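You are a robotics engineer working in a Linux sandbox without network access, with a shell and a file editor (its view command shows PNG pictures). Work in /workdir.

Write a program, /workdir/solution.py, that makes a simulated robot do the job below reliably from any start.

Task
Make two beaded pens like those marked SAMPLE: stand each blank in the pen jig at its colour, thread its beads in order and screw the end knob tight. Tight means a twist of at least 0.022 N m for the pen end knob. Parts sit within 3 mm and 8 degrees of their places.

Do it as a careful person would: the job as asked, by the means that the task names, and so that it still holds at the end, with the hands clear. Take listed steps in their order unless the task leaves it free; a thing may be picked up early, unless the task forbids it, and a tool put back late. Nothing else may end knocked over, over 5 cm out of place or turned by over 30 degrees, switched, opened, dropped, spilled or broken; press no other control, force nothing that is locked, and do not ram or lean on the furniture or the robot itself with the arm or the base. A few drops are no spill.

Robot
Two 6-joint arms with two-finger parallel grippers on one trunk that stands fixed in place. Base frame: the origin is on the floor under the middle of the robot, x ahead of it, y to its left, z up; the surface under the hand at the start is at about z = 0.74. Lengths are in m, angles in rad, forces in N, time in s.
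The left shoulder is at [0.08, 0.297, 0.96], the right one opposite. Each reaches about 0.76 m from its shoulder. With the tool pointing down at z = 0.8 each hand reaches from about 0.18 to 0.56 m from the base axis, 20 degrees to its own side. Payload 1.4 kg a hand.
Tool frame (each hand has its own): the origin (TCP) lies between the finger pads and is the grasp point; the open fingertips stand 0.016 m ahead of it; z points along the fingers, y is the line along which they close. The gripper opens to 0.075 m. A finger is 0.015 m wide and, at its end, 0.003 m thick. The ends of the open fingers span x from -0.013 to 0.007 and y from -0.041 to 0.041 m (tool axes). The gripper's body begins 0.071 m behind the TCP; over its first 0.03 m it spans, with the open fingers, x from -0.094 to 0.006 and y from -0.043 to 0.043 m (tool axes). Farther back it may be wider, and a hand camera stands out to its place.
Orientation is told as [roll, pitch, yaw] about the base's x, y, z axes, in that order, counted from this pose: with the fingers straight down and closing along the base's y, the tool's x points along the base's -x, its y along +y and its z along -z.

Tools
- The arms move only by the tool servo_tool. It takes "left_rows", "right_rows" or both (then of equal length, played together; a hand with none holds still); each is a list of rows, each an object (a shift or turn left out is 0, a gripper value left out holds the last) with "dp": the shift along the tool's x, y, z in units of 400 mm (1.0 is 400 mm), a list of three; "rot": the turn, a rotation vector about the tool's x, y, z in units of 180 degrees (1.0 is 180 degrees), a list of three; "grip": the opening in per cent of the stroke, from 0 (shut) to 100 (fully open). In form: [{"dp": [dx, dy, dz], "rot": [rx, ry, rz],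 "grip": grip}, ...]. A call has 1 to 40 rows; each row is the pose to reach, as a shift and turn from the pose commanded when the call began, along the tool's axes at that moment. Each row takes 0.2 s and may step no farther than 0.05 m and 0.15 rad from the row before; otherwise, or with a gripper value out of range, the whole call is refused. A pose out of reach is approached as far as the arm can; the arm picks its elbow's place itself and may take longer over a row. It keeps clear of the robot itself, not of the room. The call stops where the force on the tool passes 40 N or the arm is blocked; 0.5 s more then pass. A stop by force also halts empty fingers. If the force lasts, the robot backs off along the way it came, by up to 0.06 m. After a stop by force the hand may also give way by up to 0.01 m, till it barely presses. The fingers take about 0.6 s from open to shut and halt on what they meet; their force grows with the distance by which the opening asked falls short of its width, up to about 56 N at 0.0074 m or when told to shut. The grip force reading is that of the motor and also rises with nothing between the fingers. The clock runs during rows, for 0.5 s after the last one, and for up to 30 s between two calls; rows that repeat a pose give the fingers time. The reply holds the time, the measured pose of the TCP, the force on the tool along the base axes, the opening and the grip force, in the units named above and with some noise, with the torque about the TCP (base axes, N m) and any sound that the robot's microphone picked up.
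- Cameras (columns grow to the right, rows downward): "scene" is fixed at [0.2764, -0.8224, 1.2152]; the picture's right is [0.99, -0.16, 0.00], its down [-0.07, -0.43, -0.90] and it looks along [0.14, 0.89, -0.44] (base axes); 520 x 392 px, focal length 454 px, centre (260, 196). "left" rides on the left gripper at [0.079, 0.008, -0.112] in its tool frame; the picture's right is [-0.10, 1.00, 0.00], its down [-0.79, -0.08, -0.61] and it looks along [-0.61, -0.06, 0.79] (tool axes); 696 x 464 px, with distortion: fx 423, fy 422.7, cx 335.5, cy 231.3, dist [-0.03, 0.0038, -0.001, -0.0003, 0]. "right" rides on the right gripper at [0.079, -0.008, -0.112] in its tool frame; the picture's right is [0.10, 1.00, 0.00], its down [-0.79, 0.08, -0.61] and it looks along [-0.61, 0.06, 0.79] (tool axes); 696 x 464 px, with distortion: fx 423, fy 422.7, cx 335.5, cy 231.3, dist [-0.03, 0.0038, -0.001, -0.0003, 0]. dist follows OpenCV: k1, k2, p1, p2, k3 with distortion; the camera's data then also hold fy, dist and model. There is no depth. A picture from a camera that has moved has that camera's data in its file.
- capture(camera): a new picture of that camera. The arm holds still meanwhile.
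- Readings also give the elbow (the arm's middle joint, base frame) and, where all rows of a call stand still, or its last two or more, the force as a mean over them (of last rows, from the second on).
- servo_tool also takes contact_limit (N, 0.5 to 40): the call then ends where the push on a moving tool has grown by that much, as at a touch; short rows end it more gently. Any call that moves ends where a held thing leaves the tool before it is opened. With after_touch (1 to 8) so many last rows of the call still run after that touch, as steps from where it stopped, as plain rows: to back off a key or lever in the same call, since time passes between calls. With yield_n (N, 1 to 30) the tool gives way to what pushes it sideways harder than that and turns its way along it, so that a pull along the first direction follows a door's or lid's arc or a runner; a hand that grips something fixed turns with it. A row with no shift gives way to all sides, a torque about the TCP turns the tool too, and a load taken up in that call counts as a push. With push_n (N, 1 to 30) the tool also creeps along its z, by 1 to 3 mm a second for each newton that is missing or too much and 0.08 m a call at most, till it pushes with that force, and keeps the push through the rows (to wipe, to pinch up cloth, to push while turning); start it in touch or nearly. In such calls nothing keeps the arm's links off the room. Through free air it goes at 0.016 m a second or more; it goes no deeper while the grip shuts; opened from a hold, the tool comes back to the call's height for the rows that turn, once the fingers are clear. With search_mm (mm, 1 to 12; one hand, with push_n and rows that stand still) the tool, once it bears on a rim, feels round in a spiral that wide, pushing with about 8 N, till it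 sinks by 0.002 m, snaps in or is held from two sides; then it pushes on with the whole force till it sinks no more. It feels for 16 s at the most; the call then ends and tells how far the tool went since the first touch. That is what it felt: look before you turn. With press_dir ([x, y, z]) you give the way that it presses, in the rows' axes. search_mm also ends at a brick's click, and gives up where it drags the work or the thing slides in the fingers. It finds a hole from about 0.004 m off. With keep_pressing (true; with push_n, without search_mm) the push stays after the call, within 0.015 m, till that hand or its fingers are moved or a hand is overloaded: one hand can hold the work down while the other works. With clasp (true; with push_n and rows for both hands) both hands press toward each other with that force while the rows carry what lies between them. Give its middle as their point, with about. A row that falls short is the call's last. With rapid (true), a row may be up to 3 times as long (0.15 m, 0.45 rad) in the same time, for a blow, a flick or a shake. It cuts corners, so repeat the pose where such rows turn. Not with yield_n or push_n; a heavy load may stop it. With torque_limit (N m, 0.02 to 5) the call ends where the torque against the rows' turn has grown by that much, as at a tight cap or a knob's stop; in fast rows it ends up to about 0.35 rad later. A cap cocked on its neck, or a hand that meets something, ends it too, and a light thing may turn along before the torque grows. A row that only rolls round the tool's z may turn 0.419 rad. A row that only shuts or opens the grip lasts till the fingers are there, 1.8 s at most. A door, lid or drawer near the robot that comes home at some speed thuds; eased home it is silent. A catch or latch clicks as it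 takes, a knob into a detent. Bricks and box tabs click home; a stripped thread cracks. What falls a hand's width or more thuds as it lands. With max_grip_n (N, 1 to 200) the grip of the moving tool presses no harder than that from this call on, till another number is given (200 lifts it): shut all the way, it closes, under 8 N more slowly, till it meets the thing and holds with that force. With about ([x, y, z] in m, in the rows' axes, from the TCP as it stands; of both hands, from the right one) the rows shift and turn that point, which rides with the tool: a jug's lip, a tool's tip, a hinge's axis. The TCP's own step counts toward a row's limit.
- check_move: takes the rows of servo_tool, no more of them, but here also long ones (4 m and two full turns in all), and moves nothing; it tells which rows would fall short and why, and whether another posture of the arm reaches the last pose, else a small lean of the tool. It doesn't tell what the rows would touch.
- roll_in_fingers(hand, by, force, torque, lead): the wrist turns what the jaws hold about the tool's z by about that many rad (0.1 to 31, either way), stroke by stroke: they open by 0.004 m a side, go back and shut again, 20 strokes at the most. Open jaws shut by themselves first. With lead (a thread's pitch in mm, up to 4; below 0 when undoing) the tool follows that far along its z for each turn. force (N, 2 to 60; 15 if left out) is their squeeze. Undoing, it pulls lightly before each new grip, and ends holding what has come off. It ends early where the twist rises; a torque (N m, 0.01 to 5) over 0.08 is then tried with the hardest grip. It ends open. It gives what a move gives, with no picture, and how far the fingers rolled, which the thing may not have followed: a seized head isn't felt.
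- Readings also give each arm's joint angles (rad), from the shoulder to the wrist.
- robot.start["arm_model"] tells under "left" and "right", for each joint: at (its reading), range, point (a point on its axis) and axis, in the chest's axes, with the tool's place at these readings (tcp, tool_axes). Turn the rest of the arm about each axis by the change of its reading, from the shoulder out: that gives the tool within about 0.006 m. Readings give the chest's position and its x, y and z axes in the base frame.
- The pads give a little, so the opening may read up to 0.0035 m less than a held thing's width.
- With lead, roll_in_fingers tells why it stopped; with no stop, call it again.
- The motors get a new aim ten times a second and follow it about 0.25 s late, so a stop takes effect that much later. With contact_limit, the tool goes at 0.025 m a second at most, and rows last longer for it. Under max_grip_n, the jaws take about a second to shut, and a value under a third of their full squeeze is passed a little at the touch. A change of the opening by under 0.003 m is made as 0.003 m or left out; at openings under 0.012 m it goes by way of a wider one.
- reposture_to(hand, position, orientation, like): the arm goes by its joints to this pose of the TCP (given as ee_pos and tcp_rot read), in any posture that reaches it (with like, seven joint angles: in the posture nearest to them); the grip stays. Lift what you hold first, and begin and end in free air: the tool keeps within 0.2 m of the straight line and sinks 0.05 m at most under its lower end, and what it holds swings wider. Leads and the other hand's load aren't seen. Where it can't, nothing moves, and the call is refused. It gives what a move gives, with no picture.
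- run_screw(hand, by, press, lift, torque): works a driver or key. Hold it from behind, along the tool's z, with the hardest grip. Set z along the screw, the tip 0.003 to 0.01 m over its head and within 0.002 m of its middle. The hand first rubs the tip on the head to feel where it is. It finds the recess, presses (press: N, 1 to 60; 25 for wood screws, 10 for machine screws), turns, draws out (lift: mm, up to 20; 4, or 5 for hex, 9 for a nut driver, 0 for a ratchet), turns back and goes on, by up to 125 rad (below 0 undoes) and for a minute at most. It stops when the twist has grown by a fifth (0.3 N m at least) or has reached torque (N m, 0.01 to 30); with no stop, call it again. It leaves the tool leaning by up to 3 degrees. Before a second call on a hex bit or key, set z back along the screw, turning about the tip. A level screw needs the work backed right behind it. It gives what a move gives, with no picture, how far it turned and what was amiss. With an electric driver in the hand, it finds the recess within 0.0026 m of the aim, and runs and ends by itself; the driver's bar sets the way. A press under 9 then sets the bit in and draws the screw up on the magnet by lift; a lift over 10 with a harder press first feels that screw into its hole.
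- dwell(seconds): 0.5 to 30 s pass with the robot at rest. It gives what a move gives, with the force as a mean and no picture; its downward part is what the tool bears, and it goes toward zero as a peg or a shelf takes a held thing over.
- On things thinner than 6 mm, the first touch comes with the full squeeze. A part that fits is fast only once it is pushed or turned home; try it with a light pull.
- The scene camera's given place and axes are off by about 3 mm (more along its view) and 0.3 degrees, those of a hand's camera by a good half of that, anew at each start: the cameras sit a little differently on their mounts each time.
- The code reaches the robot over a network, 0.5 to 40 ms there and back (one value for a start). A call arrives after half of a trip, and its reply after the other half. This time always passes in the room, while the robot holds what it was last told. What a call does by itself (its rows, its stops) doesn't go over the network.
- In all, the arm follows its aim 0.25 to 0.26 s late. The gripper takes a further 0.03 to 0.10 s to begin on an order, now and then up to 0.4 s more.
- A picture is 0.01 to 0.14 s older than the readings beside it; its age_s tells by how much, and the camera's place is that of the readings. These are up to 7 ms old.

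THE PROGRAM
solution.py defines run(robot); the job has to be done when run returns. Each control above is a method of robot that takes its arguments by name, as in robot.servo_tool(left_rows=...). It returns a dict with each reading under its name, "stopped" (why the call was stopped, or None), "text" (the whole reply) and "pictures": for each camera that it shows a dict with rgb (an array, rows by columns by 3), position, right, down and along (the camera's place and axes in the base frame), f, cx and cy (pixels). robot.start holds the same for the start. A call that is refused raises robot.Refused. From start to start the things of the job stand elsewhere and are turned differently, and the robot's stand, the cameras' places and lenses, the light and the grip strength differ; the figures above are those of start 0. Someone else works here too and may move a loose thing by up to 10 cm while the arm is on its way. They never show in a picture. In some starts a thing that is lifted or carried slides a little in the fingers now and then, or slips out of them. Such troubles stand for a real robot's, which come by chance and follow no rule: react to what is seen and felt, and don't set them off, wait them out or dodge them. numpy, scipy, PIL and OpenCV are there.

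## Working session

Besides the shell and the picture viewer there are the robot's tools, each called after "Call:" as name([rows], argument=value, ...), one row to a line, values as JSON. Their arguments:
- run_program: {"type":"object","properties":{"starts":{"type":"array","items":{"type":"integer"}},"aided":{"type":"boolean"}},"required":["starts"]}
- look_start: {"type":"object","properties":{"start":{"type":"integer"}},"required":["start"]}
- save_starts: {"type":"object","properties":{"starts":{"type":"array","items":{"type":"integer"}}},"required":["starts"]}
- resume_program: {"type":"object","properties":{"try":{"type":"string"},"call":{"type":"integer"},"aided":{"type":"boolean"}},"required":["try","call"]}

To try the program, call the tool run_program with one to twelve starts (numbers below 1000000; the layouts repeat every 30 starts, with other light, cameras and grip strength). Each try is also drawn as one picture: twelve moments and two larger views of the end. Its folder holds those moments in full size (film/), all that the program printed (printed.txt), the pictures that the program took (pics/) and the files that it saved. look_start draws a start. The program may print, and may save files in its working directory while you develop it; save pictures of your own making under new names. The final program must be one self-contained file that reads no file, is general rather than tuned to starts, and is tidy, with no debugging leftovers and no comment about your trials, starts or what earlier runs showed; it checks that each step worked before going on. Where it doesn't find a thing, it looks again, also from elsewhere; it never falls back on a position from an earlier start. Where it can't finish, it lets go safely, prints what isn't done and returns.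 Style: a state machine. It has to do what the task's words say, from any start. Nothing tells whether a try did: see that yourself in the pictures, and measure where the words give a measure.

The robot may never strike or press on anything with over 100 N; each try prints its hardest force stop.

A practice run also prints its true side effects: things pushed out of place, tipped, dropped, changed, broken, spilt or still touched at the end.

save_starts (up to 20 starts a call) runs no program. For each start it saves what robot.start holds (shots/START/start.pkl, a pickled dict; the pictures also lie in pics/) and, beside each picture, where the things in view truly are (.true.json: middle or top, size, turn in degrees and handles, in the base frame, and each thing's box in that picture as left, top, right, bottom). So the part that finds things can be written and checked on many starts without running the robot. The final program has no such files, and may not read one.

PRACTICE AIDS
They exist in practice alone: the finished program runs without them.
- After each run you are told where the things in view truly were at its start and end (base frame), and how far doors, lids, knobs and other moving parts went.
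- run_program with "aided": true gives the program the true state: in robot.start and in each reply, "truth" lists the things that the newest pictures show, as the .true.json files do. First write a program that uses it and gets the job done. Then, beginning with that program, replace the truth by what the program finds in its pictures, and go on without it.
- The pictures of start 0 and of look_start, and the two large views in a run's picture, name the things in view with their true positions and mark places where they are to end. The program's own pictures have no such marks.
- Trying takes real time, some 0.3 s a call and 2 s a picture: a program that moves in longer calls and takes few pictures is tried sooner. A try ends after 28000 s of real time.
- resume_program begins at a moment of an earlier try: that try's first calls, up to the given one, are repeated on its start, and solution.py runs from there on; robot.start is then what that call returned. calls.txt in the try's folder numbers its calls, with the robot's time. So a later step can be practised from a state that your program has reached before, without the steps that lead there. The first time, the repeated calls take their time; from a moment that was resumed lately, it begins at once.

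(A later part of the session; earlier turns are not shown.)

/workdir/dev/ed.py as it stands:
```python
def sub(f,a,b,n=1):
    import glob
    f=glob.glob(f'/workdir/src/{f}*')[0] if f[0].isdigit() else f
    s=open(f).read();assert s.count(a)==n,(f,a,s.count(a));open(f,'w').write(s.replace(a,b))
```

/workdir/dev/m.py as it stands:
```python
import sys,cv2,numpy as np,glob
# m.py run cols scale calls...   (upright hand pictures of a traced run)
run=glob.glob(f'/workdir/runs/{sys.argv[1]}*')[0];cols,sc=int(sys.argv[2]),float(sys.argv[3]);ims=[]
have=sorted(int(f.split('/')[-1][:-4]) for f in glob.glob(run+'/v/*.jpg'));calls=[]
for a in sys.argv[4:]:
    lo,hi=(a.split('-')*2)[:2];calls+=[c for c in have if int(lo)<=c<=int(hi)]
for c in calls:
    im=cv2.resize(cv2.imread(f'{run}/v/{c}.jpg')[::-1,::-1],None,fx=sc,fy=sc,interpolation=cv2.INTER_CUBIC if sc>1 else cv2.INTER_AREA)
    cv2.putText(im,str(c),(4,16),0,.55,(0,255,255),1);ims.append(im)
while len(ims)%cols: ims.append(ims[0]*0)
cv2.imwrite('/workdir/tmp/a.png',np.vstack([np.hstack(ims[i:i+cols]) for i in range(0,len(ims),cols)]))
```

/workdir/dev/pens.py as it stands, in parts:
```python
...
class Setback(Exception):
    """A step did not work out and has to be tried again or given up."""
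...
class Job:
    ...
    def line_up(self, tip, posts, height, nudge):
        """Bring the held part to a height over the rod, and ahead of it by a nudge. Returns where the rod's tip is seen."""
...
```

```bash
cd /workdir; cat src/75_look*; sed -n 296,334p src/80_job*; cat src/00_head*
```

```text
# ---------------------------------------------------------------- close looks

def across(view, point):
    """The two directions in which a picture shows a point move, as columns."""
    return swing(UP, point - view.camera.p) @ SIDEWAYS


def far_finger(view, tool):
    return 1 if tool.local(view.camera.p)[1] < 0 else -1


def register(view, hand, outline):
    """Shift a watching camera till the model of a hand's fingertips covers them. False if they do not show."""
    tool, gap = view.tools[hand.name]
    hidden = view.cover(2, but=[(hand.name, -1), (hand.name, 1)])
    patches = [Patch(view, tool, Kind('fingertip', BLACK, finger_corners(gap, sign, 0, 2), bores=(), cut=(-1,)),
                     hidden | view.mask([outline] * (sign == far_finger(view, tool)), 4), 0.014) for sign in (-1, 1)]
    fit = track(patches, tool, 0.01, trust=0.06, free=across(view, tool.p))
    view.shift(tool.p - fit.pose.p)
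    return fit.score > 0.25


def near_cover(book, eye):
    """The cover of a book that is turned to an eye; the pale pages beside it may not show."""
    return dataclasses.replace(book, points=book.points[book.points[:, 1] * eye[1] > 0], bores=())


def follow_held(part, hand, views, threaded):
    """Fit a part that a hand holds; its pose is given, and corrected, in the tool's axes.

    The hand's own picture comes first and fixes the line on which the part lies. A watching camera tells
    its place on that line, and is shifted by what is left over, so that it measures from the part itself."""
    tool, own = hand.pose, views[0]
    kind = dataclasses.replace(part.kind, bores=()) if threaded else part.kind
    pose = tool @ part.pose
    front = dataclasses.replace(kind, colour=ANY_COLOUR) if part.kind in PALE else kind
    side = dataclasses.replace(kind, colour=Contrast, ribbed=False) if kind.colour is WHITE else kind

    def refit(patches, pose, reach, trust, stretch=np.eye(3)):
        """Fit what one picture shows: a shift across its sight line and, of a blank, the lean about that line."""
        axes = patches[0].frame.R
        spin = heading(axes[:, 2] @ pose.R) * kind.blank
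        return track(patches, Pose(pose.p, pose.R @ rot_z(spin)), reach, (0.05 * kind.blank, 0, 0), trust, stretch @ axes @ SIDEWAYS)

    patches = [Patch(own, pose, front, own.cover(1), 0.011)]
    fit = refit(patches, pose, 0.005, 0.15)
    pose = fit.pose
    for view in views[1:]:
        hidden = view.cover(1, but=[(hand.name, far_finger(view, tool))])
        flat, ray = across(view, pose.p), unit(pose.p - own.camera.p)
        slant = flat @ flat.T @ ray
        stretch = np.eye(3) + (0.4 + 1.6 * kind.blank) * np.outer(slant, slant)
        shapes = [side] + [near_cover(side, pose.local(view.camera.p))] * (part.kind is BOOK)
        seen = refit([Patch(view, pose, shape, hidden, 0.013 + 0.01 * kind.blank) for shape in shapes], pose, 0.006, 0.08, stretch).pose
        pose = pose.turned(swing(pose.R[:, 2], seen.R[:, 2]), tool.apply(GRIP))
        offset = flat @ flat.T @ (seen.p - pose.p)
        slide = offset @ slant / (slant @ slant + 0.1)
        slide *= (0.6 + 0.4 * (abs(slide) > 0.004)) * (norm(offset - slide * slant) < 0.0012 + 0.4 * kind.blank * norm(offset))
        pose = pose.shifted(slide * ray)
        view.shift(slide * slant - offset)
        patches += [Patch(view, pose, shape, hidden, 0.011) for shape in shapes]
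        pose = track(patches, pose, 0.001, trust=0.5).pose
    part.pose = tool.inverse() @ pose
    return fit


def squared_up(kind, pose):
    """A part's pose in tool axes once the pads have shut on it and turned it flat against them."""
    if kind.points is BALL:
        return pose.shifted([0, -pose.p[1], 0])
    closing = pose.R[1]
    kept = np.eye(3)[abs(closing).argmax()] if kind.square or abs(closing[2]) > 0.7 else np.array([1, 1, 0])
    grip = pose.local(GRIP)[2] * UP * kind.blank
    pose = pose.turned(swing(pose.R @ (closing * kept), [0, 1, 0]), pose.apply(grip))
    return pose.shifted([0, -pose.apply(grip)[1], 0])


def share_in_view(outline, finger, sight):
    """How much of a held part shows beside the finger in front of it, seen along a sight line."""
    part, cover = (cv2.convexHull(np.float32(points @ swing(UP, sight)[:, :2] / MM)) for points in (outline, finger))
    return 1 - cv2.intersectConvexConvex(part, cover)[0] / cv2.contourArea(part)


def follow_loose(part, views, solids, height):
    """Fit a resting part again from the pictures of the hand that comes for it, if they show it.

    The nearest has the last word; along its sight line, the height at which the part should rest counts for half."""
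    standing = part.kind.blank and part.upright
    kind = stub(part.kind) if standing else part.kind
    if kind is KNOB:        # it mirrors the dark fingers
        kind = dataclasses.replace(kind, colour=ANY_COLOUR)
    patches = patches_of(kind, part.pose.p, views, solids, margin=0.022)
    if not patches:
        return part.pose
    tilt = 0 if part.upright else 0.08
    fit = track(patches, part.pose, 0.008, (tilt, tilt, 0.08 * kind.square), 0.12)
    near, far = (track(patches[:1], fit.pose, reach, trust=0.0009 / reach, free=patches[0].frame.R @ SIDEWAYS) for reach in (0.006, 0.018))
    near = far if far.quality > max(near.quality + 0.4, 1.0) else near
    if max(fit.quality, near.quality) < kind.least:
        raise Setback(f'the {kind.name} is no longer where it was')
    ray = patches[0].frame.R[:, 2]
    return near.pose.shifted(0.5 * ray * (height - near.pose.p[2]) * ray[2] / max(ray[2] ** 2, 0.3) * (not kind.blank))


def lowered(kind, drop):
    """A kind of part about an origin that lies so far above its middle."""
    return dataclasses.replace(kind, points=kind.points - drop * UP, bores=())


def rod_marks(beads, free):
    """What shows of a pen near the rod's tip, as kinds with their origin at that tip."""
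    marks = [rod_piece(-length, 0, cut=(-1,)) for length in (min(free, 0.03), 0.005)]
    return marks + [lowered(kind, free + kind.height / 2) for kind in beads[-1:] if free < 0.012]


def find_tip(marks, tip, views, in_front, reach, rise):
    """The rod's tip, within reach beside and rise above or below a point, and how well the last view shows the rod there."""
    beyond = rod_piece(0.0015, 0.006)
    patches = [[Patch(view, Pose(tip, NO_TURN), kind, view.cover(1) | view.mask([in_front], 2), reach + 0.006)
                for kind in [beyond] + marks] for view in views]

    def doubt(positions, rotations):
        goes_on = np.mean([np.maximum(own[0].match(positions, rotations)[0], 0) for own in patches], 0)
        return 0.4 * goes_on + 0.0006 / reach * np.log1p((norm(positions - tip) / (3 * MM)) ** 2 / 2)

    guesses = [pose for high in np.arange(-rise, rise + MM, 2 * MM) for pose in scatter(tip + high * UP, reach, MM)]
    pose = fit_pose([patch for own in patches for patch in own[1:]], guesses, np.diag([MM, MM, min(rise, MM)]), doubt=doubt).pose
    score, seen = np.mean([patch.match(pose.p[None], pose.R[None]) for patch in patches[-1][1:]], 0)
    return pose.p, score[0] / max(seen[0], 0.35)


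def find_marks(marks, point, views, in_front=(), free=np.eye(3), reach=0.007):
    """Fit upright shapes that share one origin near a point; in_front are the corners of what may hide them."""
    prior = Pose(point, NO_TURN)
    patches = []
    for view in views:
        hidden = view.cover(1) | view.mask(in_front, 2)
        patches += [Patch(view, prior, kind, hidden, max(reach, 0.007) + 0.004) for kind in marks]
    return track(patches, prior, reach, trust=0.0006 / reach, free=free)
            yaws = np.linspace(start, end, math.ceil(abs(end - start) / YAW_STEP) + 1)
            points = np.transpose([np.interp(yaws, (last, first), column) for column in centres.T])
            return [hand.reach(holding(point + [0, aside, rise], attitude(yaw, pitch))) for yaw, point in zip(yaws, points)]

        def allowed(end):
            """The end of the stroke, drawn in to where the robot still lets the arms come."""
            paths = [arc(middle, end, rise, -0.006 * hand.side) for rise in (0, 0.03)]
            count = min(rig.playable(hand, path) for path in paths) - int(self.setbacks[self.step])
            return middle + (end - middle) * max(count - 1, 0) / (len(paths[0]) - 1)

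        middle = (first + last) / 2
        self.go(hand, holding(centre + 0.03 * UP, attitude(middle, pitch)), 0.028)
        self.exits[hand] = 0.035 * UP
        first, last = allowed(first), allowed(last)
        if first - last < 0.4:
            raise Setback(f'no room to turn the knob of the {name} pen')
        points, sights = [], []
        for start, end in ((middle, last), (last, first)):
            if rig.send({hand: arc(start, end, 0.03) + arc(end, end, 0.02)}):
                raise Setback(f'the {hand.name} hand was stopped over the knob')
            view = rig.look(hand.name)
            fit = find_marks(marks, centre, [view], free=across(view, centre), reach=0.011)
            points.append(fit.pose.p if fit.quality > 0.5 else centre)
            sights.append(points[-1] - view.camera.p)
        centres[:] = meeting(np.array(points), sights, centre)
        yaw, turned, stops = first, 0.0, 0
        while stops < 2:
            if turned > 24 * math.pi or rig.other(hand).gap < BLANKS[name].radius:
                raise Setback(f'the knob of the {name} pen does not get tight')
            rig.send({hand: arc(yaw, first, 0.005) + arc(first, first, 0.003) + arc(first, first, 0.001)})
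            rig.grip(hand, 0, max_grip_n=SQUEEZE)
            if abs(hand.gap + 0.5 * MM - 2 * KNOB.radius) > 0.002:
                if hand.gap < 0.005 and not turned and self.setbacks[self.step]:
                    scene.pens[name].pop()
                rig.grip(hand, 0.028)
                raise Setback(f'the fingers did not close on the knob of the {name} pen')
            stopped = rig.send({hand: arc(first, last, 0.001)[1:]}, torque_limit=TWIST)
            yaw = first + wrap(heading(ahead(hand.aim.R)) - first)
            rig.grip(hand, 0.028)
"""Make two beaded pens: stand the blanks in the jig, thread the beads, screw the knobs on.

The arms calibrate themselves from their own pictures, find every part by fitting
its shape to what the cameras show, and line parts up with the rod while one hand
holds the part and the other hand's camera watches from the side.
"""
import collections
import contextlib
import copy
import dataclasses
import enum
import itertools
import math
import re
from dataclasses import dataclass

import cv2
import numpy as np
from scipy import ndimage
from scipy.optimize import least_squares
from scipy.sparse.csgraph import shortest_path
from scipy.spatial.distance import cdist
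from scipy.spatial.transform import Rotation

MM = 1e-3
DEG = math.pi / 180
UP = np.array([0.0, 0.0, 1.0])
NO_TURN = np.eye(3)
SIDEWAYS = np.diag([1.0, 1.0, 0.0])
TABLE = 0.74


class Setback(Exception):
    """A step did not work out and has to be tried again or given up."""


class NoView(Setback):
    """Neither hand's camera can be brought to see a place."""
```

```bash
cd /workdir; head -30 runs/055_start74/log.txt | cut -c1-200; for d in runs/055_* runs/052_*; do echo $d $(grep -c "start_knob" $d/log.txt) $(cat $d/printed.txt | grep -E "^[a-z_]+: " | tr '\n' '|' | cut -c1-200); done
```

```text
== 0 survey None t0 real0
   43 find_loose None
   51 read_sample cream ball gold spacer red book gold spacer pink ball
   57 read_sample purple cube yellow daisy white barrel gold spacer green ball
   grasp left -40/25 g14 z1>-30/25
   grasp left -40/35 g14 z1>-37/35
   grasp left 4/30 g14 z4>-37/30
   grasp right 10/25 g14 z4>32/25
   grasp right 50/25 g14 z1>32/25
   grasp right 20/40 g14 z4>32/40
   grasp left -10/45 g14 z1>19/45
== 57 inspect ('pink', -1) t72 real182
   65 locate_blank q1.66 e[-0.6 -0.9 -2.1] T0
== 65 pick ('pink', -1) t87 real192
   grasp right 30/70 g26 z24>38/70
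   71 follow_loose d[ 5.4  3.9 -3.2] e[ 4.8  3.1 -5.3] T0
   72 settle n1 miss[ 0.6 -2.4  3.3]
   73 follow_loose d[ 3.   2.9 -3.4] e[ 2.4  2.1 -5.5] T0
   77 settle n4 miss[ 0.1 -1.5 -1.3]
   78 follow_loose d[0.6 0.4 0.1] e[ 3.   2.5 -5.3] T0
   80 grip 11.3 F19.4 z810.6
   82 follow_held n1 q1.99 seen0.75 loc[21.1  0.4 18.8] tilt1.0 e[ 3.5  2.4 -4.3] T1
== 82 stand ('pink', -1) t111 real212
   89 settle n2 miss[0.6 0.7 1.2]
   91 register True
   91 follow_held n2 q1.94 seen0.75 loc[21.4  0.5 17.4] tilt0.2 e[ 2.1  2.9 -2.9] T1
   91 find_marks pink ring q1.96 seen1.00 d[ 0.3  2.3 -3.7] at[498.   46.4 786.3] foot[-1.8 -2.8 15.1]
   93 settle n2 miss[ 0.4 -0.9 -0.1]
   95 register True
   95 follow_held n2 q1.98 seen0.75 loc[21.4  0.5 17.5] tilt0.6 e[ 2.3  2.5 -2.6] T1
runs/055_start103 2
runs/055_start117 2 pick: the fingers did not close on the end knob as expected|
runs/055_start64 2
runs/055_start72 2
runs/055_start74 2 thread: the red book does not go on the rod|
runs/055_start77 2
runs/055_start79 2
runs/055_start82 2 inspect: the cream ball is no longer where it was|
runs/055_start83 2
runs/055_start89 2 inspect: no gold spacer is in view|
runs/052_start59 1 inspect: no gold spacer is in view|inspect: no gold spacer is in view|inspect: no gold spacer is in view|inspect: no gold spacer is in view|inspect: no gold spacer is in view|
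runs/052_start66 2
runs/052_start71 3 thread: the cream ball does not go on the rod|
runs/052_start73 2
runs/052_start75 2
runs/052_start80 2 inspect: the gold spacer is no longer where it was|pick: the end knob is no longer where it was|pick: the end knob is no longer where it was|
runs/052_start81 2
runs/052_start84 2
runs/052_start85 2 inspect: the pink ball is no longer where it was|
runs/052_start87 1 inspect: the gold spacer is no longer where it was|thread: the pink ball is not on its place|inspect: no pink ball is in view|inspect: no pink ball is in view|inspect: no pink ball is in view|inspect:
```

```bash
cd /workdir; cat dev/trace_dev.py; cat dev/ed.py
```

```text
"""dev only: logging, recording and checkpoints around pens.py"""
import weakref,sys,pickle,io,os,time,traceback,functools,importlib.util,shutil
sys.path.insert(0,'/workdir/dev')
import pens as P
from pens import *
np.set_printoptions(precision=1,suppress=True,linewidth=220)
SING={'k:'+k.name:k for k in BEADS+[KNOB,HOLDER,BOARD]+list(BLANKS.values())+list(RINGS.values())};SING['ball']=BALL
BYID={id(v):k for k,v in SING.items()}
RGB={}
class Pk(pickle.Pickler):
    def persistent_id(s,o):
        if id(o) in BYID: return BYID[id(o)]
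        if id(o) in RGB: return ('rgb',RGB[id(o)][0])
        if isinstance(o,Proxy): return 'robot'
@functools.lru_cache(400)
def rgb_of(path): return np.ascontiguousarray(cv2.imread(path)[...,::-1])
class Un(pickle.Unpickler):
    robot=None
    def persistent_load(s,k):
        if k=='robot': return s.robot
        if isinstance(k,tuple):
            a=rgb_of(k[1]);RGB[id(a)]=(k[1],a);return a
        return SING[k]
def dumps(o): b=io.BytesIO();Pk(b).dump(o);return b.getvalue()
def loads(b,robot=None): u=Un(io.BytesIO(b));u.robot=robot;return u.load()
def events(d):
    f=open(d+'/events.pkl','rb')
    while True:
        try: yield pickle.load(f)
        except EOFError: return
class Proxy:
    def __init__(s,r): s.r=r;s.calls=0;s.start=r.start;s.Refused=r.Refused;s.truth=[];s.time=0
    def __getattr__(s,n):
        def f(**k):
            s.calls+=1;r=getattr(s.r,n)(**k);s.time=r.get('time',s.time)
            if n=='capture': s.truth=r.get('truth') or []
            if r.get('stopped'): print('   STOP',s.calls,r['stopped'][:110])
            for l in r.get('text','').split('\n'):
                if 'sound' in l or 'heard' in l: print('   SOUND',s.calls,l)
                elif l.strip() and not l.startswith(('left_','right_','time','chest')) and n!='capture' and 'allow a turn' not in l and 'every row' not in l and 'stops so far' not in l and 'commanded pose is now' not in l: print('   TEXT',s.calls,l[:400])
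            s.keys=list(r)
            return r
        return f
def near(views,kind,p):
    key='knob' if kind is KNOB else kind.name.split()[0]+' pen' if 'blank' in kind.name else kind.name
    c=[t for v in views for t in getattr(v,'truth',[]) if key in t['name']]
    if not c: return '-'
    t=min(c[::-1],key=lambda t:norm(np.array(t['centre'])-p));c=np.array(t['centre'])-.033*UP*('blank' in kind.name)
    return f"e{(p-c)*1e3} T{t['tilt']}"
def tilt(R): return angle_between(R[:,2],UP)/DEG
def main(robot,resume=None,until=None,start=None,quick=False):
    rb=Proxy(robot);os.makedirs('v',exist_ok=True);os.makedirs('ck',exist_ok=True);ev=open('events.pkl','wb');shutil.copy('/workdir/dev/pens.py','pens_used.py')
    out=sys.stdout;sys.stdout=open('log.txt','w',buffering=1)
    look=Rig.look
    def mylook(self,name):
        v=look(self,name);v.truth=rb.truth;v.call=rb.calls;p=os.path.abspath(f'v/{rb.calls}.jpg')
        cv2.imwrite(p,v.rgb[...,::-1],[cv2.IMWRITE_JPEG_QUALITY,97,cv2.IMWRITE_JPEG_SAMPLING_FACTOR,cv2.IMWRITE_JPEG_SAMPLING_FACTOR_444]);RGB[id(v.rgb)]=(p,None);weakref.finalize(v.rgb,RGB.pop,id(v.rgb),None);return v
    Rig.look=mylook
    mv=open('moves.txt','w');send=Rig.send
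    def mysend(s,paths,gaps=None,**o):
        cut=quick and 'torque_limit' in o
        if cut: paths={h:p[:max(1,int(len(p)*.6))] for h,p in paths.items()}
        r=send(s,paths,gaps,**o) or cut and 'torque' or None
        for h in paths: print(rb.calls,h.name[0],len(paths[h]),'t%.1f'%rb.time,'grip',h.pose.apply(GRIP)*1e3,'lag',(h.pose.apply(GRIP)-h.aim.apply(GRIP))*1e3,'dq',np.round((h.read-h.told)/DEG,2).tolist(),'gap%.1f'%(h.gap*1e3),'F',s.reply[h.name+'_contact_force'],o or '',file=mv,flush=True)
        return r
    Rig.send=mysend
    def rec(owner,name,show):
        f=getattr(owner,name)
        def g(*a,**k):
            b=dumps((a,k));r=None
            try: r=f(*a,**k);return r
            finally:
                pickle.dump((rb.calls,job.state.value,name,b,dumps(r)),ev);ev.flush()
                try: t=show(r,*a,**k) if r is not None else 'None'
                except Exception as e: t=repr(e)
                if t: print(f'   {rb.calls} {name}',t)
        setattr(owner,name,g)
    rec(P,'register',lambda r,v,h,o:f'{r}')
    rec(P,'follow_held',lambda r,p,h,vs,*a:f'n{len(vs)} q{r.quality:.2f} seen{r.seen:.2f} loc{p.pose.p*1e3} tilt{tilt(r.pose.R):.1f} {near(vs,p.kind,r.pose.p)}')
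    rec(P,'follow_loose',lambda r,p,vs,*a:f'd{(r.p-p.pose.p)*1e3} {near(vs,p.kind,r.p)}')
    rec(P,'find_marks',lambda r,m,p,vs,*a,**k:f'{m[0].name} q{r.quality:.2f} seen{r.seen:.2f} d{(r.pose.p-p)*1e3} at{r.pose.p*1e3}'+(f' foot{(job.foot-r.pose.p)*1e3}' if job.held else ''))
    rec(P,'find_tip',lambda r,m,p,vs,*a:f'q{r[1]:.2f} d{(r[0]-p)*1e3} at{r[0]*1e3} foot{(job.foot-r[0])*1e3}')
    rec(Scene,'shows_part',lambda r,s,n,i,vs:f'{n} {i} {r}')
    rec(Scene,'read_sample',lambda r,s,n,vs:' '.join(k.name for k in r))
    rec(Scene,'find_loose',None)
    loc=Scene.locate
    rec(Scene,'locate_blank',lambda r,s,g,vs:f'q{r.quality:.2f} {near(vs,r.kind,r.pose.p)}')
    def myloc(s,k,p,vs):
        if len(vs)>5: return loc(s,k,p,vs)
        b=dumps(((s,k,p,vs),{}));r=loc(s,k,p,vs);pickle.dump((rb.calls,job.state.value,'locate',b,dumps(r)),ev)
        print(f'   {rb.calls} locate',k.name,r and f'q{r.quality:.2f} at{r.pose.p*1e3} tilt{tilt(r.pose.R):.0f} {near(vs,k,r.pose.p)}');return r
    Scene.locate=myloc
    gr=Planner.grasps
    def mygr(s,p,n,direct_only=False):
      for g in gr(s,p,n,direct_only):
        if not direct_only:
            def yp(R): return f'{heading(ahead(R))/DEG:.0f}/{math.atan2(R[:,2]@ahead(R),-R[2,2])/DEG:.0f}'
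            print('   grasp',g and f'{g.hand.name} {yp(g.pose.R)} g{(g.gap-g.width)*1e3:.0f} z{g.pose.apply(GRIP)[2]*1e3:.0f}>'+('RELAY' if g.delivery is None else yp(g.delivery)))
        yield g
    Planner.grasps=mygr
    st=Rig.settle
    def myst(s,h,g,*a,**k):
        c=rb.calls;r=st(s,h,g,*a,**k);print(f'   {rb.calls} settle n{rb.calls-c} miss{(h.pose.p-g.p)*1e3}'+' RAISED'*(r is not g));return r
    Rig.settle=myst
    gp=Rig.grip
    def mygp(s,h,gap,**k):
        gp(s,h,gap,**k)
        if gap==0 and (job.state.value!='tighten' or k.get('max_grip_n')==22): print(f'   {rb.calls} grip {h.gap*1e3:.1f} F{s.reply[h.name+"_grip_force"]} z{h.pose.apply(GRIP)[2]*1e3:.1f}')
    Rig.grip=mygp
    if resume:
        job,rb.calls=loads(open(resume,'rb').read(),rb);job.rig.note(robot.start)
    if resume:
        for k,v in dict(searched=False,errands=[],retried=False,misses=0,seated=None).items(): job.__dict__.setdefault(k,v)
        for h in job.rig.hands: h.__dict__.setdefault('adrift',False)
    else: job=Job(rb)
    if start: start(job)
    t0=time.time();log=[]
    while job.state is not State.DONE:
        open(f'ck/{rb.calls}_{job.state.value}.pkl','wb').write(dumps((job,rb.calls)))
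        if until and until(job): break
        if job.state is not State.CHOOSE: print(f'== {rb.calls} {job.state.value} {job.step} t{rb.time:.0f} real{time.time()-t0:.0f}',flush=True)
        s=job.state;n=sum(job.setbacks.values());c=rb.calls
        try: job.advance()
        except Exception: traceback.print_exc(file=sys.stdout);break
        if sum(job.setbacks.values())>n: log.append(f'{c}:{s.value}{job.step}')
    job.report()
    sys.stdout=out
    print(*[l[:150] for l in open('log.txt').read().split('\n') if l and l[0] not in ' =' and not l.startswith(('The ','Not done'))][:8],sep='\n')
    print('SUM calls',rb.calls,'t',int(rb.time),'real',int(time.time()-t0),'pens',{k:len(v) for k,v in job.scene.pens.items()},'tight',job.tight,'setbacks',log)
def sub(f,a,b,n=1):
    import glob
    f=glob.glob(f'/workdir/src/{f}*')[0] if f[0].isdigit() else f
    s=open(f).read();assert s.count(a)==n,(f,a,s.count(a));open(f,'w').write(s.replace(a,b))
```

```bash
cd /workdir; grep -n "== " runs/055_start117/log.txt | tail -12; awk '/^== 6[3-9][0-9] /,/^== 7[2-9][0-9] /' runs/055_start117/log.txt | cut -c1-170 | head -70
```

```text
384:== 775 start_knob ('teal', 5) t922 real969
393:== 796 test_knob ('teal', 5) t951 real1006
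397:== 806 tighten ('teal', 6) t961 real1024
403:== 838 inspect ('pink', 5) t1004 real1081
409:== 845 pick ('pink', 5) t1016 real1089
418:== 860 set_down ('pink', 5) t1034 real1103
420:== 866 inspect ('pink', 5) t1042 real1109
426:== 874 pick ('pink', 5) t1054 real1116
435:== 888 start_knob ('pink', 5) t1069 real1127
444:== 906 test_knob ('pink', 5) t1094 real1158
448:== 915 tighten ('pink', 6) t1102 real1172
454:== 947 finish ('pink', 6) t1146 real1237
== 646 inspect ('pink', 5) t753 real821
   654 locate cream ball None
   654 locate white barrel None
   654 locate end knob q1.31 at[452.5  72.3 755.9] tilt0 e[ 0.5  1.3 -0.1] T0
   654 locate gold spacer None
   654 locate yellow daisy None
== 654 pick ('pink', 5) t763 real829
   grasp right 40/30 g14 z1>80/30
   660 follow_loose d[-0.4 -0.8  0.3] e[0.1 0.5 0.2] T0
   661 settle n1 miss[1.6 0.1 1.8]
   662 follow_loose d[-0.3 -1.1 -0.7] e[ 0.3  0.2 -0.7] T0
   664 settle n2 miss[0.7 0.  1. ]
   665 follow_loose d[ 0.1 -0.4  0. ] e[ 0.3 -0.2 -0.7] T0
   667 grip 15.4 F15.0 z756.4
   671 settle n3 miss[-0.9 -0.  -0.2]
   672 follow_loose d[-1.1  0.2  0.2] e[-0.7 -1.  -0.5] T0
   674 grip 15.4 F15.0 z756.4
   678 settle n3 miss[0.6 0.4 1.9]
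   679 follow_loose d[-0.3 -0.9  0.3] e[-2.  -0.9 -0.2] T0
   682 grip 15.0 F15.3 z758.2
pick: the fingers did not close on the end knob as expected
== 683 recover ('pink', 5) t808 real867
   693 shows_part pink 4 True
== 693 survey ('pink', 5) t823 real876
   738 find_loose None
== 738 inspect ('teal', 5) t858 real926
```

```bash
cd /workdir; rm -f tmp/a.png; python dev/m.py 055_start117 3 0.7 654-679; grep -n "KNOB =" -A3 src/50*; sed -n 403,435p runs/055_start117/log.txt | cut -c1-170
```

```text
97:KNOB = Kind('end knob', WHITE, bores=(-1,), ribbed=True, least=0.45,
98-            points=lathe((6.2, -7.75), (6.9, -7), (6.9, 0.8), (6.2, 3.8), (4.5, 6.1), (2.2, 7.4), (0, 7.75)))
99-CREAM = Kind('cream ball', Colour(48, 34, 0.055, 0.34, 65, bleaches=True), BALL)
100-DAISY = Kind('yellow daisy', Colour(52, 19, 0.24), lathe((9, -5), (10.1, -3.8), (10.1, 3.8), (9, 5)))
== 838 inspect ('pink', 5) t1004 real1081
   845 locate cream ball None
   845 locate white barrel None
   845 locate end knob q1.48 at[491.5 175.2 755.4] tilt0 e[-0.5  1.2 -0.6] T0
   845 locate gold spacer None
   845 locate yellow daisy None
== 845 pick ('pink', 5) t1016 real1089
   grasp left -20/10 g12 z3>RELAY
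   849 follow_loose d[-0.1  0.1  0.2] e[-0.6  1.3 -0.4] T0
   850 settle n1 miss[ 1.5 -0.4  2.2]
   851 follow_loose d[-0.4  0.4  0.7] e[-0.8  1.7  0.1] T0
   854 settle n3 miss[ 0.  -0.3  1.2]
   855 follow_loose d[-0.1  0.  -0.1] e[-0.9  1.7  0. ] T0
   858 grip 13.4 F14.6 z757.3
   860 follow_held n1 q1.86 seen0.55 loc[-0.2  0.1 10.9] tilt0.6 e[-0.   0.6  0.3] T1
== 860 set_down ('pink', 5) t1034 real1103
   863 settle n1 miss[1.4 0.3 2.8]
== 866 inspect ('pink', 5) t1042 real1109
   874 locate cream ball None
   874 locate white barrel None
   874 locate end knob q1.03 at[346.5  -0.5 748.5] tilt0 e[-0.5  0.5  0.5] T0
   874 locate gold spacer None
   874 locate yellow daisy None
== 874 pick ('pink', 5) t1054 real1116
   grasp right 50/25 g14 z1>52/25
   878 follow_loose d[-0.5  0.2  0. ] e[-1.   0.7  0.5] T0
   879 settle n1 miss[0.  0.9 2.3]
   880 follow_loose d[-0.1 -0.1 -0.5] e[-0.6  0.5  0. ] T0
   882 settle n2 miss[-0.5  0.5  1.5]
   883 follow_loose d[-0.   0.1 -0.1] e[-0.6  0.6 -0.1] T0
   886 grip 13.1 F15.7 z749.0
   888 follow_held n1 q1.87 seen0.50 loc[ 0.5  0.1 10.5] tilt0.1 e[0.4 1.  0.8] T0
== 888 start_knob ('pink', 5) t1069 real1127
```

View /workdir/tmp/a.png

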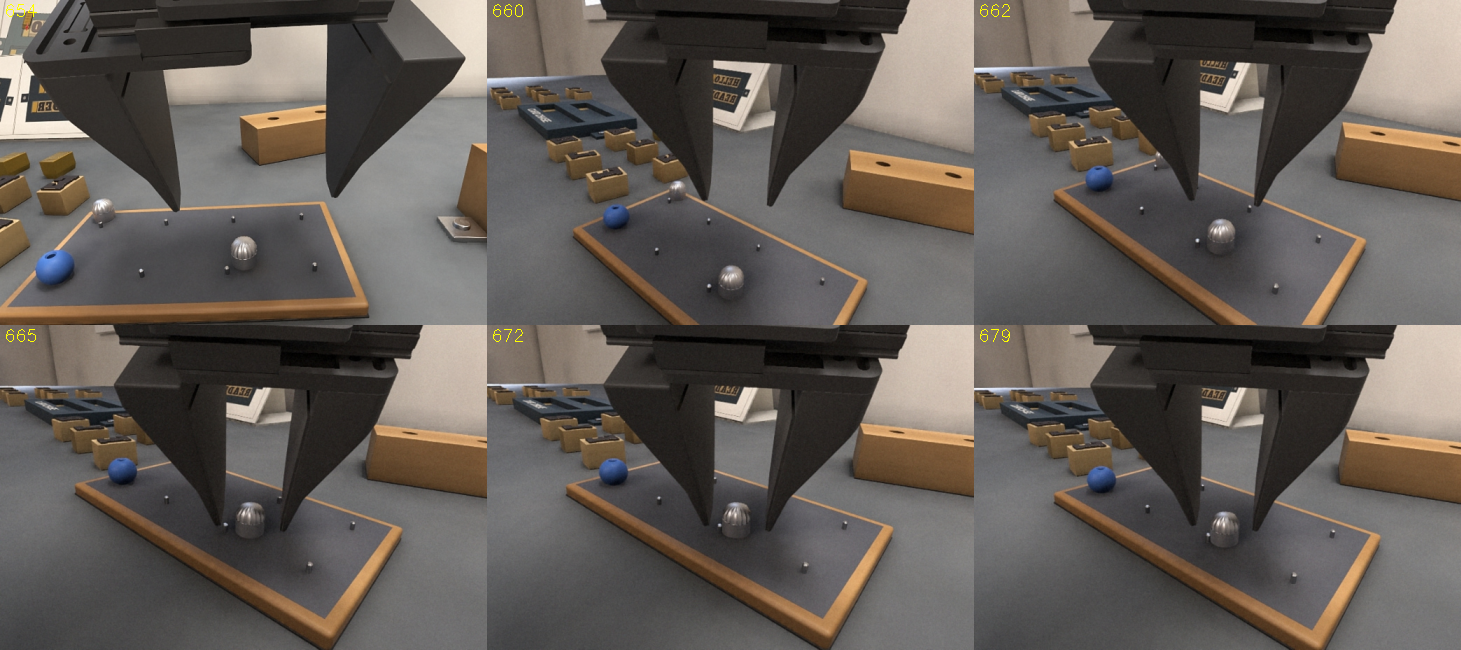

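```bash
cd /workdir; cat > tmp/e.py <<'EOF'
import sys; sys.path.insert(0,'dev')
from ed import sub
sub('80','''        for nudge in NUDGES:
            tip = self.line_up(tip, posts, 0.0035, nudge)
''','''        for attempt, nudge in enumerate(NUDGES):
            if attempt % 2 and not any(posts):
                raise Setback(f'the {self.held.kind.name} does not go on the rod as seen from here')
            tip = self.line_up(tip, posts, 0.0035, nudge)
''')
EOF
sed -n 1,339p src/30_rig.py
```

```text
# ---------------------------------------------------------------- pictures and motion

class View:
    """A picture, the pose of its camera and where the hands were."""

    def __init__(self, picture, name, hands):
        self.name = name
        self.rgb = np.asarray(picture['rgb'])
        self.focal = np.array([picture['f'], picture.get('fy', picture['f'])])
        self.centre = np.array([picture['cx'], picture['cy']])
        self.dist = np.array(picture.get('dist', np.zeros(5)), float)
        axes = Rotation.from_matrix(np.array([picture[k] for k in ('right', 'down', 'along')]).T).as_matrix()
        self.camera = Pose(np.array(picture['position'], float), axes)
        self.arms = {h.name: (h.read.copy(), h.lag, h.gap) for h in hands}
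        self.tools = {}
        self.place(hands)

    def place(self, hands):
        """Work out the true poses of the tools and of the camera from the calibration."""
        for hand in hands:
            q, lag, gap = self.arms[hand.name]
            self.tools[hand.name] = (hand.pose_at(q, lag), gap)
            if hand.name == self.name:
                self.camera = self.tools[hand.name][0] @ hand.mount
                self.gain = hand.gain

    def shift(self, shift):
        tool, gap = self.tools[self.name]
        self.camera, self.tools[self.name] = self.camera.shifted(shift), (tool.shifted(shift), gap)

    def balanced(self):
        """The picture with the colour cast taken out, so that the table is a grey of 100."""
        return np.minimum(self.rgb * self.gain.astype(np.float32), np.float32(255 * self.gain.min()))

    def project(self, points):
        local = self.camera.local(points)
        xy = np.clip(local[..., :2] / np.maximum(local[..., 2:], 5 * MM), -2, 2)
        x, y = xy[..., 0], xy[..., 1]
        k1, k2, p1, p2, _ = self.dist
        r2 = x * x + y * y
        radial = 1 + k1 * r2 + k2 * r2 * r2
        bent = np.stack([x * radial + 2 * p1 * x * y + p2 * (r2 + 2 * x * x),
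                         y * radial + p1 * (r2 + 2 * y * y) + 2 * p2 * x * y], -1)
        return bent * self.focal + self.centre

    def sight(self, pixels):
        """Unit directions of pixels in the camera's axes."""
        pixels = np.asarray(pixels, float)
        xy = cv2.undistortPoints(((pixels - self.centre) / self.focal).reshape(-1, 1, 2), np.eye(3), self.dist)
        xy = xy.reshape(pixels.shape)
        return unit(np.concatenate([xy, np.ones_like(xy[..., :1])], -1))

    def rays(self, pixels):
        return self.sight(pixels) @ self.camera.R.T

    def at_height(self, pixels, z):
        rays = self.rays(pixels)
        return self.camera.p + rays * ((z - self.camera.p[2]) / np.minimum(rays[..., 2:], -1e-3))

    def scale(self, point):
        """Pixels per metre at a point."""
        return self.focal[0] / max(self.camera.local(point)[2], 0.01)

    def inside(self, pixels, border=0):
        size = np.array(self.rgb.shape[1::-1])
        return ((pixels >= border) & (pixels <= size - 1 - border)).all(-1)

    def mask(self, solids, grow=0):
        """The pixels that these convex solids, each given by its corners, cover."""
        mask = np.zeros(self.rgb.shape[:2], np.uint8)
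        for corners in solids:
            if (self.camera.local(corners)[:, 2] > 0.01).all():
                hull = cv2.convexHull(self.project(corners).astype(np.float32))
                cv2.fillConvexPoly(mask, np.int32(np.round(hull * 16)), 1, shift=4)
        if grow:
            mask = cv2.dilate(mask, cv2.getStructuringElement(cv2.MORPH_ELLIPSE, (2 * grow + 1,) * 2))
        return mask > 0

    def cover(self, grow=0, but=()):
        """The pixels that the grippers hide, but for some fingers, each given as its hand's name and its side."""
        solids = []
        for name, (tool, gap) in self.tools.items():
            own = [finger_corners(gap, sign, i, i + 2) for sign in (-1, 1) if (name, sign) not in but
                   for i in range(len(FINGER_SECTIONS) - 1)]
            own.append(np.array(list(itertools.product((-0.094, 0.009), (-0.05, 0.05), (-0.06, -0.09)))))
            if name != self.name:
                own.append(np.array(list(itertools.product((-0.075, -0.013), (-0.03, 0.03), (-0.09, -0.24)))))
            solids += [tool.apply(corners) for corners in own]
        return self.mask(solids, grow)

    def table_colour(self):
        """The usual colour of the table in this picture; None where it shows too little of it."""
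        pixels = np.moveaxis(np.mgrid[4:self.rgb.shape[1]:8, 4:self.rgb.shape[0]:8], 0, -1).reshape(-1, 2)
        x, y, _ = self.at_height(pixels, TABLE).T
        pixels = pixels[(x > 0.24) & (x < 0.74) & (abs(y) < 0.55) & ~self.cover(6)[pixels[:, 1], pixels[:, 0]]]
        return np.median(self.rgb[pixels[:, 1], pixels[:, 0]], 0) + 0.5 if len(pixels) > 100 else None


class Rig:
    """Sends joint paths to the robot as tool rows and keeps track of its readings."""

    def __init__(self, robot):
        self.robot = robot
        chest = np.array([0.0, 0.0, round(robot.start['chest position'][2], 2)])
        self.hands = [Hand('left', chest), Hand('right', chest)]
        self.left, self.right = self.hands
        self.thuds = 0      # things heard to fall
        self.note(robot.start)
        for hand in self.hands:
            hand.told = hand.read.copy()

    def other(self, hand):
        return self.right if hand is self.left else self.left

    def note(self, reply):
        self.reply = reply
        self.thuds += 'thud' in reply.get('text', '')
        for hand in self.hands:
            R = Rotation.from_euler('xyz', reply[f'{hand.name}_tcp_rot']).as_matrix() @ FINGERS_DOWN
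            pose = Pose(np.array(reply[f'{hand.name}_ee_pos'], float), R)
            q = np.array(reply[f'{hand.name}_joint angles'], float)[[0, 1, 3, 4, 5, 6]]
            tool, points, axes = hand.chain(q)
            jacobian = np.vstack([np.cross(axes, tool.p - points).T / 0.15, axes.T / 0.7, np.eye(6)])
            q += np.linalg.lstsq(jacobian, np.r_[(pose.p - tool.p) / 0.15, rot_log(R @ tool.R.T) / 0.7, np.zeros(6)],
                                 rcond=None)[0]
            if hand.read is not None:
                hand.lag = float(np.clip(hand.lag + (q[0] - hand.read[0]) / JOINT_PLAY[0], -1, 1))
            hand.read = q
            hand.gap = reply[f'{hand.name}_finger_gap']

    def look(self, name):
        return View(self.robot.capture(camera=name)['pictures'][name], name, self.hands)

    @staticmethod
    def rows(hand, path, gap=None):
        origin = hand.chain(hand.told)[0].inverse()
        steps = [origin @ hand.chain(q)[0] for q in path]
        grip = {} if gap is None else {'grip': float(np.clip(100 * gap / FULL_GAP, 0, 100))}
        rows, last = [], np.zeros(3)
        for step in steps:
            turn = rot_log(step.R) / math.pi
            last = turn - 2 * unit(turn) if norm(turn - last) > 1.5 else turn       # no jump at half a turn
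            rows.append({'dp': (step.p / 0.4).tolist(), 'rot': last.tolist(), **grip})
        return {f'{hand.name}_rows': rows}

    @staticmethod
    def short_rows(hand, reply):
        """The rows, counted from 1, of which a reply says that a hand falls short."""
        found = re.search(hand.name + r' hand (?:would fall short|out of reach)[^:]*: row ([\d, ]+)', reply['text'])
        return [int(row) for row in re.findall(r'\d+', found[1])] if found else []

    def playable(self, hand, path):
        """How many of these waypoints the robot's own guard lets a hand reach."""
        return min(self.short_rows(hand, self.robot.check_move(**self.rows(hand, path))), default=len(path) + 1) - 1

    def allows(self, hand, path):
        path = path[::-math.ceil(len(path) / 40)][::-1]
        return self.playable(hand, path) == len(path)

    def send(self, paths, gaps=None, **options):
        """Play joint paths of equal length, one row a waypoint. Returns why the robot stopped, if it did."""
        for first in range(0, max(map(len, paths.values())), 40):
            pieces = {hand: path[first:first + 40] for hand, path in paths.items()}
            rows = collections.ChainMap(*(self.rows(hand, piece, (gaps or {}).get(hand)) for hand, piece in pieces.items()))
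            self.note(self.robot.servo_tool(**rows, **options))
            short = [hand for hand in pieces if self.short_rows(hand, self.reply)]
            why = self.reply['stopped'] or short and 'it fell short'
            for hand, piece in pieces.items():
                hand.adrift |= bool(why)
                if hand in short or why and 'measured' in why:
                    hand.told = hand.read.copy()
                else:
                    hand.told = self.progress(hand, [hand.told] + piece) if why else piece[-1].copy()
            if why:
                return why
        return None

    def anchor(self, hand):
        """Command the pose at which a hand in free air is meant to be, so that later rows count from a known pose."""
        if hand.adrift:
            pose = hand.chain(hand.told)[0]
            angles = Rotation.from_matrix(pose.R @ FINGERS_DOWN).as_euler('xyz')
            with contextlib.suppress(self.robot.Refused):
                self.note(self.robot.reposture_to(hand=hand.name, position=pose.p.tolist(), orientation=angles.tolist(),
                                                  like=list(self.reply[f'{hand.name}_joint angles'])))
                hand.adrift = False

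    @staticmethod
    def progress(hand, path):
        """The point of a joint path at which a stopped hand stands."""
        fine = np.concatenate([np.linspace(a, b, 25) for a, b in zip(path, path[1:])])
        here = hand.chain(hand.read)[0].p
        return min(fine, key=lambda q: norm(hand.chain(q)[0].p - here) + 0.01 * norm(q - hand.read))

    @staticmethod
    def sweep(hand, start, end, step=0.035):
        """Waypoints on the straight joint path, each within a row's reach of the one before."""
        count = 1
        while True:
            path = list(np.linspace(start, end, count + 1))
            tools = [hand.chain(q)[0] for q in path]
            excess = max(max(norm(b.p - a.p) / step, norm(rot_log(a.R.T @ b.R)) / 0.135)
                         for a, b in zip(tools, tools[1:]))
            if excess <= 1:
                return path[1:]
            count = max(count + 1, int(count * excess))

    def move_together(self, targets, gaps=None):
        paths = {hand: self.sweep(hand, hand.told, q) for hand, q in targets.items()}
        length = max(map(len, paths.values()))
        return self.send({hand: list(np.linspace(hand.told, q, length + 1)[1:]) for hand, q in targets.items()}, gaps)

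    def route(self, hand, goal, space, gap, berth, detours):
        """Corners of a joint path to goal that keeps clear of the solids and a berth from the other arm; None if there is none.

        With detours, so many random poses near both ends are tried as well, and the way may be narrower."""
        other = self.other(hand)
        theirs = other.spheres(other.told, other.gap, loaded=True)

        def room(q):
            spheres = hand.spheres(q, gap, loaded=True)
            return min(space.clearance(spheres), separation(spheres, theirs) - berth)

        ends = [(hand.pose_at(q), room(q)) for q in (hand.told, goal)]
        margin = 0.012 if detours else 0.02

        def free(a, b):
            for q in self.sweep(hand, a, b, 0.008):
                tcp = hand.pose_at(q).p
                if room(q) < min(margin, *(left - MM + 10 * margin * norm(tcp - end.p) for end, left in ends)):
                    return False
            return True

        corners = [hand.told, goal, hand.rest, hand.solve(Pose(np.array([0.4, 0.25 * hand.side, 1.05]), attitude(0, 0.8)))]
        poses = [end.shifted(rise * UP - back * unit(level(end.p - hand.base)))
                 for (end, _), rise, back in itertools.product(ends, (0, 0.05, 0.12, 0.23), (0, 0.06, 0.14)) if rise + back]
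        poses += [Pose(end.p + 0.06 * noise[:3] + 0.03 * UP, end.R @ rot_exp(0.15 * noise[3:]))
                  for end, _ in ends for noise in np.random.default_rng(0).normal(size=(detours, 6))]
        corners += [q for q in map(hand.joints_for, poses) if q is not None and room(q) > 0.008]
        places = np.array([np.r_[hand.pose_at(q).p, 0.1 * q] for q in corners])
        cost = cdist(places, places) + 0.05
        checked = set()
        while True:
            before = shortest_path(cost, indices=0, return_predecessors=True)[1]
            if before[1] < 0:
                return None
            way = [1]
            while way[0]:
                way.insert(0, before[way[0]])
            legs = [leg for leg in zip(way, way[1:]) if leg not in checked]
            blocked = next((leg for leg in legs if not free(corners[leg[0]], corners[leg[1]]) or checked.add(leg)), None)
            if blocked is None:
                return [corners[k] for k in way[1:]]
            cost[blocked] = cost[blocked[::-1]] = np.inf

    def travel(self, hand, goal, space, gap=None, detours=60):
        """Take a hand to goal on a free way that the robot's guard allows. False if there is none."""
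        for count, berth in itertools.product(sorted({0, detours}), (0.008, 0.04)):
            corners = self.route(hand, goal, space, max(hand.gap, gap or 0), berth, count) or []
            path = [q for start, end in zip([hand.told] + corners, corners) for q in self.sweep(hand, start, end) + [end]]
            if path and self.allows(hand, path):
                stopped = self.send({hand: path}, {hand: gap})
                if stopped:
                    raise Setback(f'the {hand.name} hand was stopped: {stopped}')
                return True
        return False

    def line(self, hand, start, end, step):
        """Joint waypoints that take the tool straight from one pose to another."""
        count = max(1, math.ceil(max(norm(end.p - start.p) / step, norm(rot_log(start.R.T @ end.R)) / 0.1)))
        return [hand.reach(start.toward(end, t)) for t in np.linspace(0, 1, count + 1)[1:]]

    def glide(self, hand, *poses, step=0.01, **options):
        path = []
        for start, end in zip((hand.aim,) + poses, poses):
            path += self.line(hand, start, end, step)
        return self.send({hand: path}, **options)

    def settle(self, hand, goal, tolerance, hop=0.016, tries=8):
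        """Come down on goal again and again, aiming off by what friction took, till the tool stands there.

        Returns the goal, raised if the tool bears on something before it gets there."""
        target, bias, highs = hand.reach(goal), np.zeros(6), []
        borne = 0.0         # the part of the last miss that is too large for friction
        for attempt in range(tries):
            above = hand.reach(goal.shifted((hop + 1.5 * borne) * UP))
            path = self.sweep(hand, hand.told, above + bias) + list(np.linspace(above, target, 3) + bias)
            if self.send({hand: path}):
                raise Setback(f'the {hand.name} hand was stopped')
            miss = hand.pose.apply(GRIP) - goal.apply(GRIP)
            if norm(miss * [1, 1, 0.35]) < tolerance * (1 + 0.15 * attempt):
                break
            highs = highs[-2:] + [miss[2]]
            if attempt >= 2 and min(highs) > 0.0015 and np.ptp(highs) < min(0.4 * min(highs), 0.0012):
                return self.settle(hand, goal.shifted((miss[2] + 0.5 * MM) * UP), tolerance, hop, tries - 1)
            borne = max(miss[2] - 0.004, 0.0)
            bias -= (0.8 if attempt < 2 else 0.5) * (hand.read - hand.reach(goal.shifted(borne * UP)))
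        return goal

    def relax(self, hand):
        """Command a hand to where it stands, so that it does not spring on when its fingers move."""
        self.send({hand: [hand.read.copy()]})

    def grip(self, hand, gap, **options):
        self.send({hand: [hand.told]}, {hand: gap}, **options)

    def viewpoints(self, hand, target, space, merit, ranges, slopes, other_at=()):
        """Joint angles from which the hand's camera sees target, the best by merit(sight line, range) first, if it has any.

        They leave room for the other hand at all the poses other_at, and look past it at the first of these."""
        other = self.other(hand)
        theirs = [other.spheres(q, other.gap) for q in map(other.reach, other_at)] or [other.spheres(other.told, other.gap)]
        apart = space.distances(np.r_[target, 0.004][None])[0] > 0
        options = []
        for bearing, slope, reach in itertools.product(np.arange(0, 360, 12) * DEG, slopes, ranges):
            sight = attitude(bearing, math.pi / 2 - slope)
            worth = merit(sight[:, 2], reach)
            if worth is None:
                continue
            for dip, lean in itertools.product((0.15, -0.08, -0.3), (0, -0.45, 0.45)):
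                R = sight @ rot_z(lean) @ rot_y(dip - math.asin(hand.mount.R[0, 2]))
                pose = Pose(target - reach * sight[:, 2] - R @ hand.mount.p, R)
                q = hand.solve(pose)
                if q is not None and hand.freedom(q) > 0.12:
                    cost = 0.1 * (abs(lean) + abs(dip)) + 0.03 * norm(q - hand.told) + 120 * hand.strain(q)
                    options.append((worth - cost, pose, sight[:, 2], reach))
        options.sort(key=lambda option: -option[0])
        for first in range(0, len(options), 150):
            posts = []
            for worth, pose, sight, reach in options[first:first + 150]:
                q = hand.joints_for(pose)
                beam = np.array([(*(target - d * sight), 0.004 + 0.03 * d) for d in np.arange(0.01, reach, 0.006)])
                if q is not None and (space.distances(beam)[:, apart] > 0).all() and separation(beam[4:], theirs[0]) > 0:
                    spheres = hand.spheres(q, FULL_GAP)
                    berth = min(separation(spheres, each) for each in theirs)
                    if berth > 0.025 and space.clearance(spheres) > 0.015:
                        posts.append((worth + 15 * min(berth, 0.055), q))
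            yield from (q for _, q in sorted(posts, key=lambda post: -post[0]))
```

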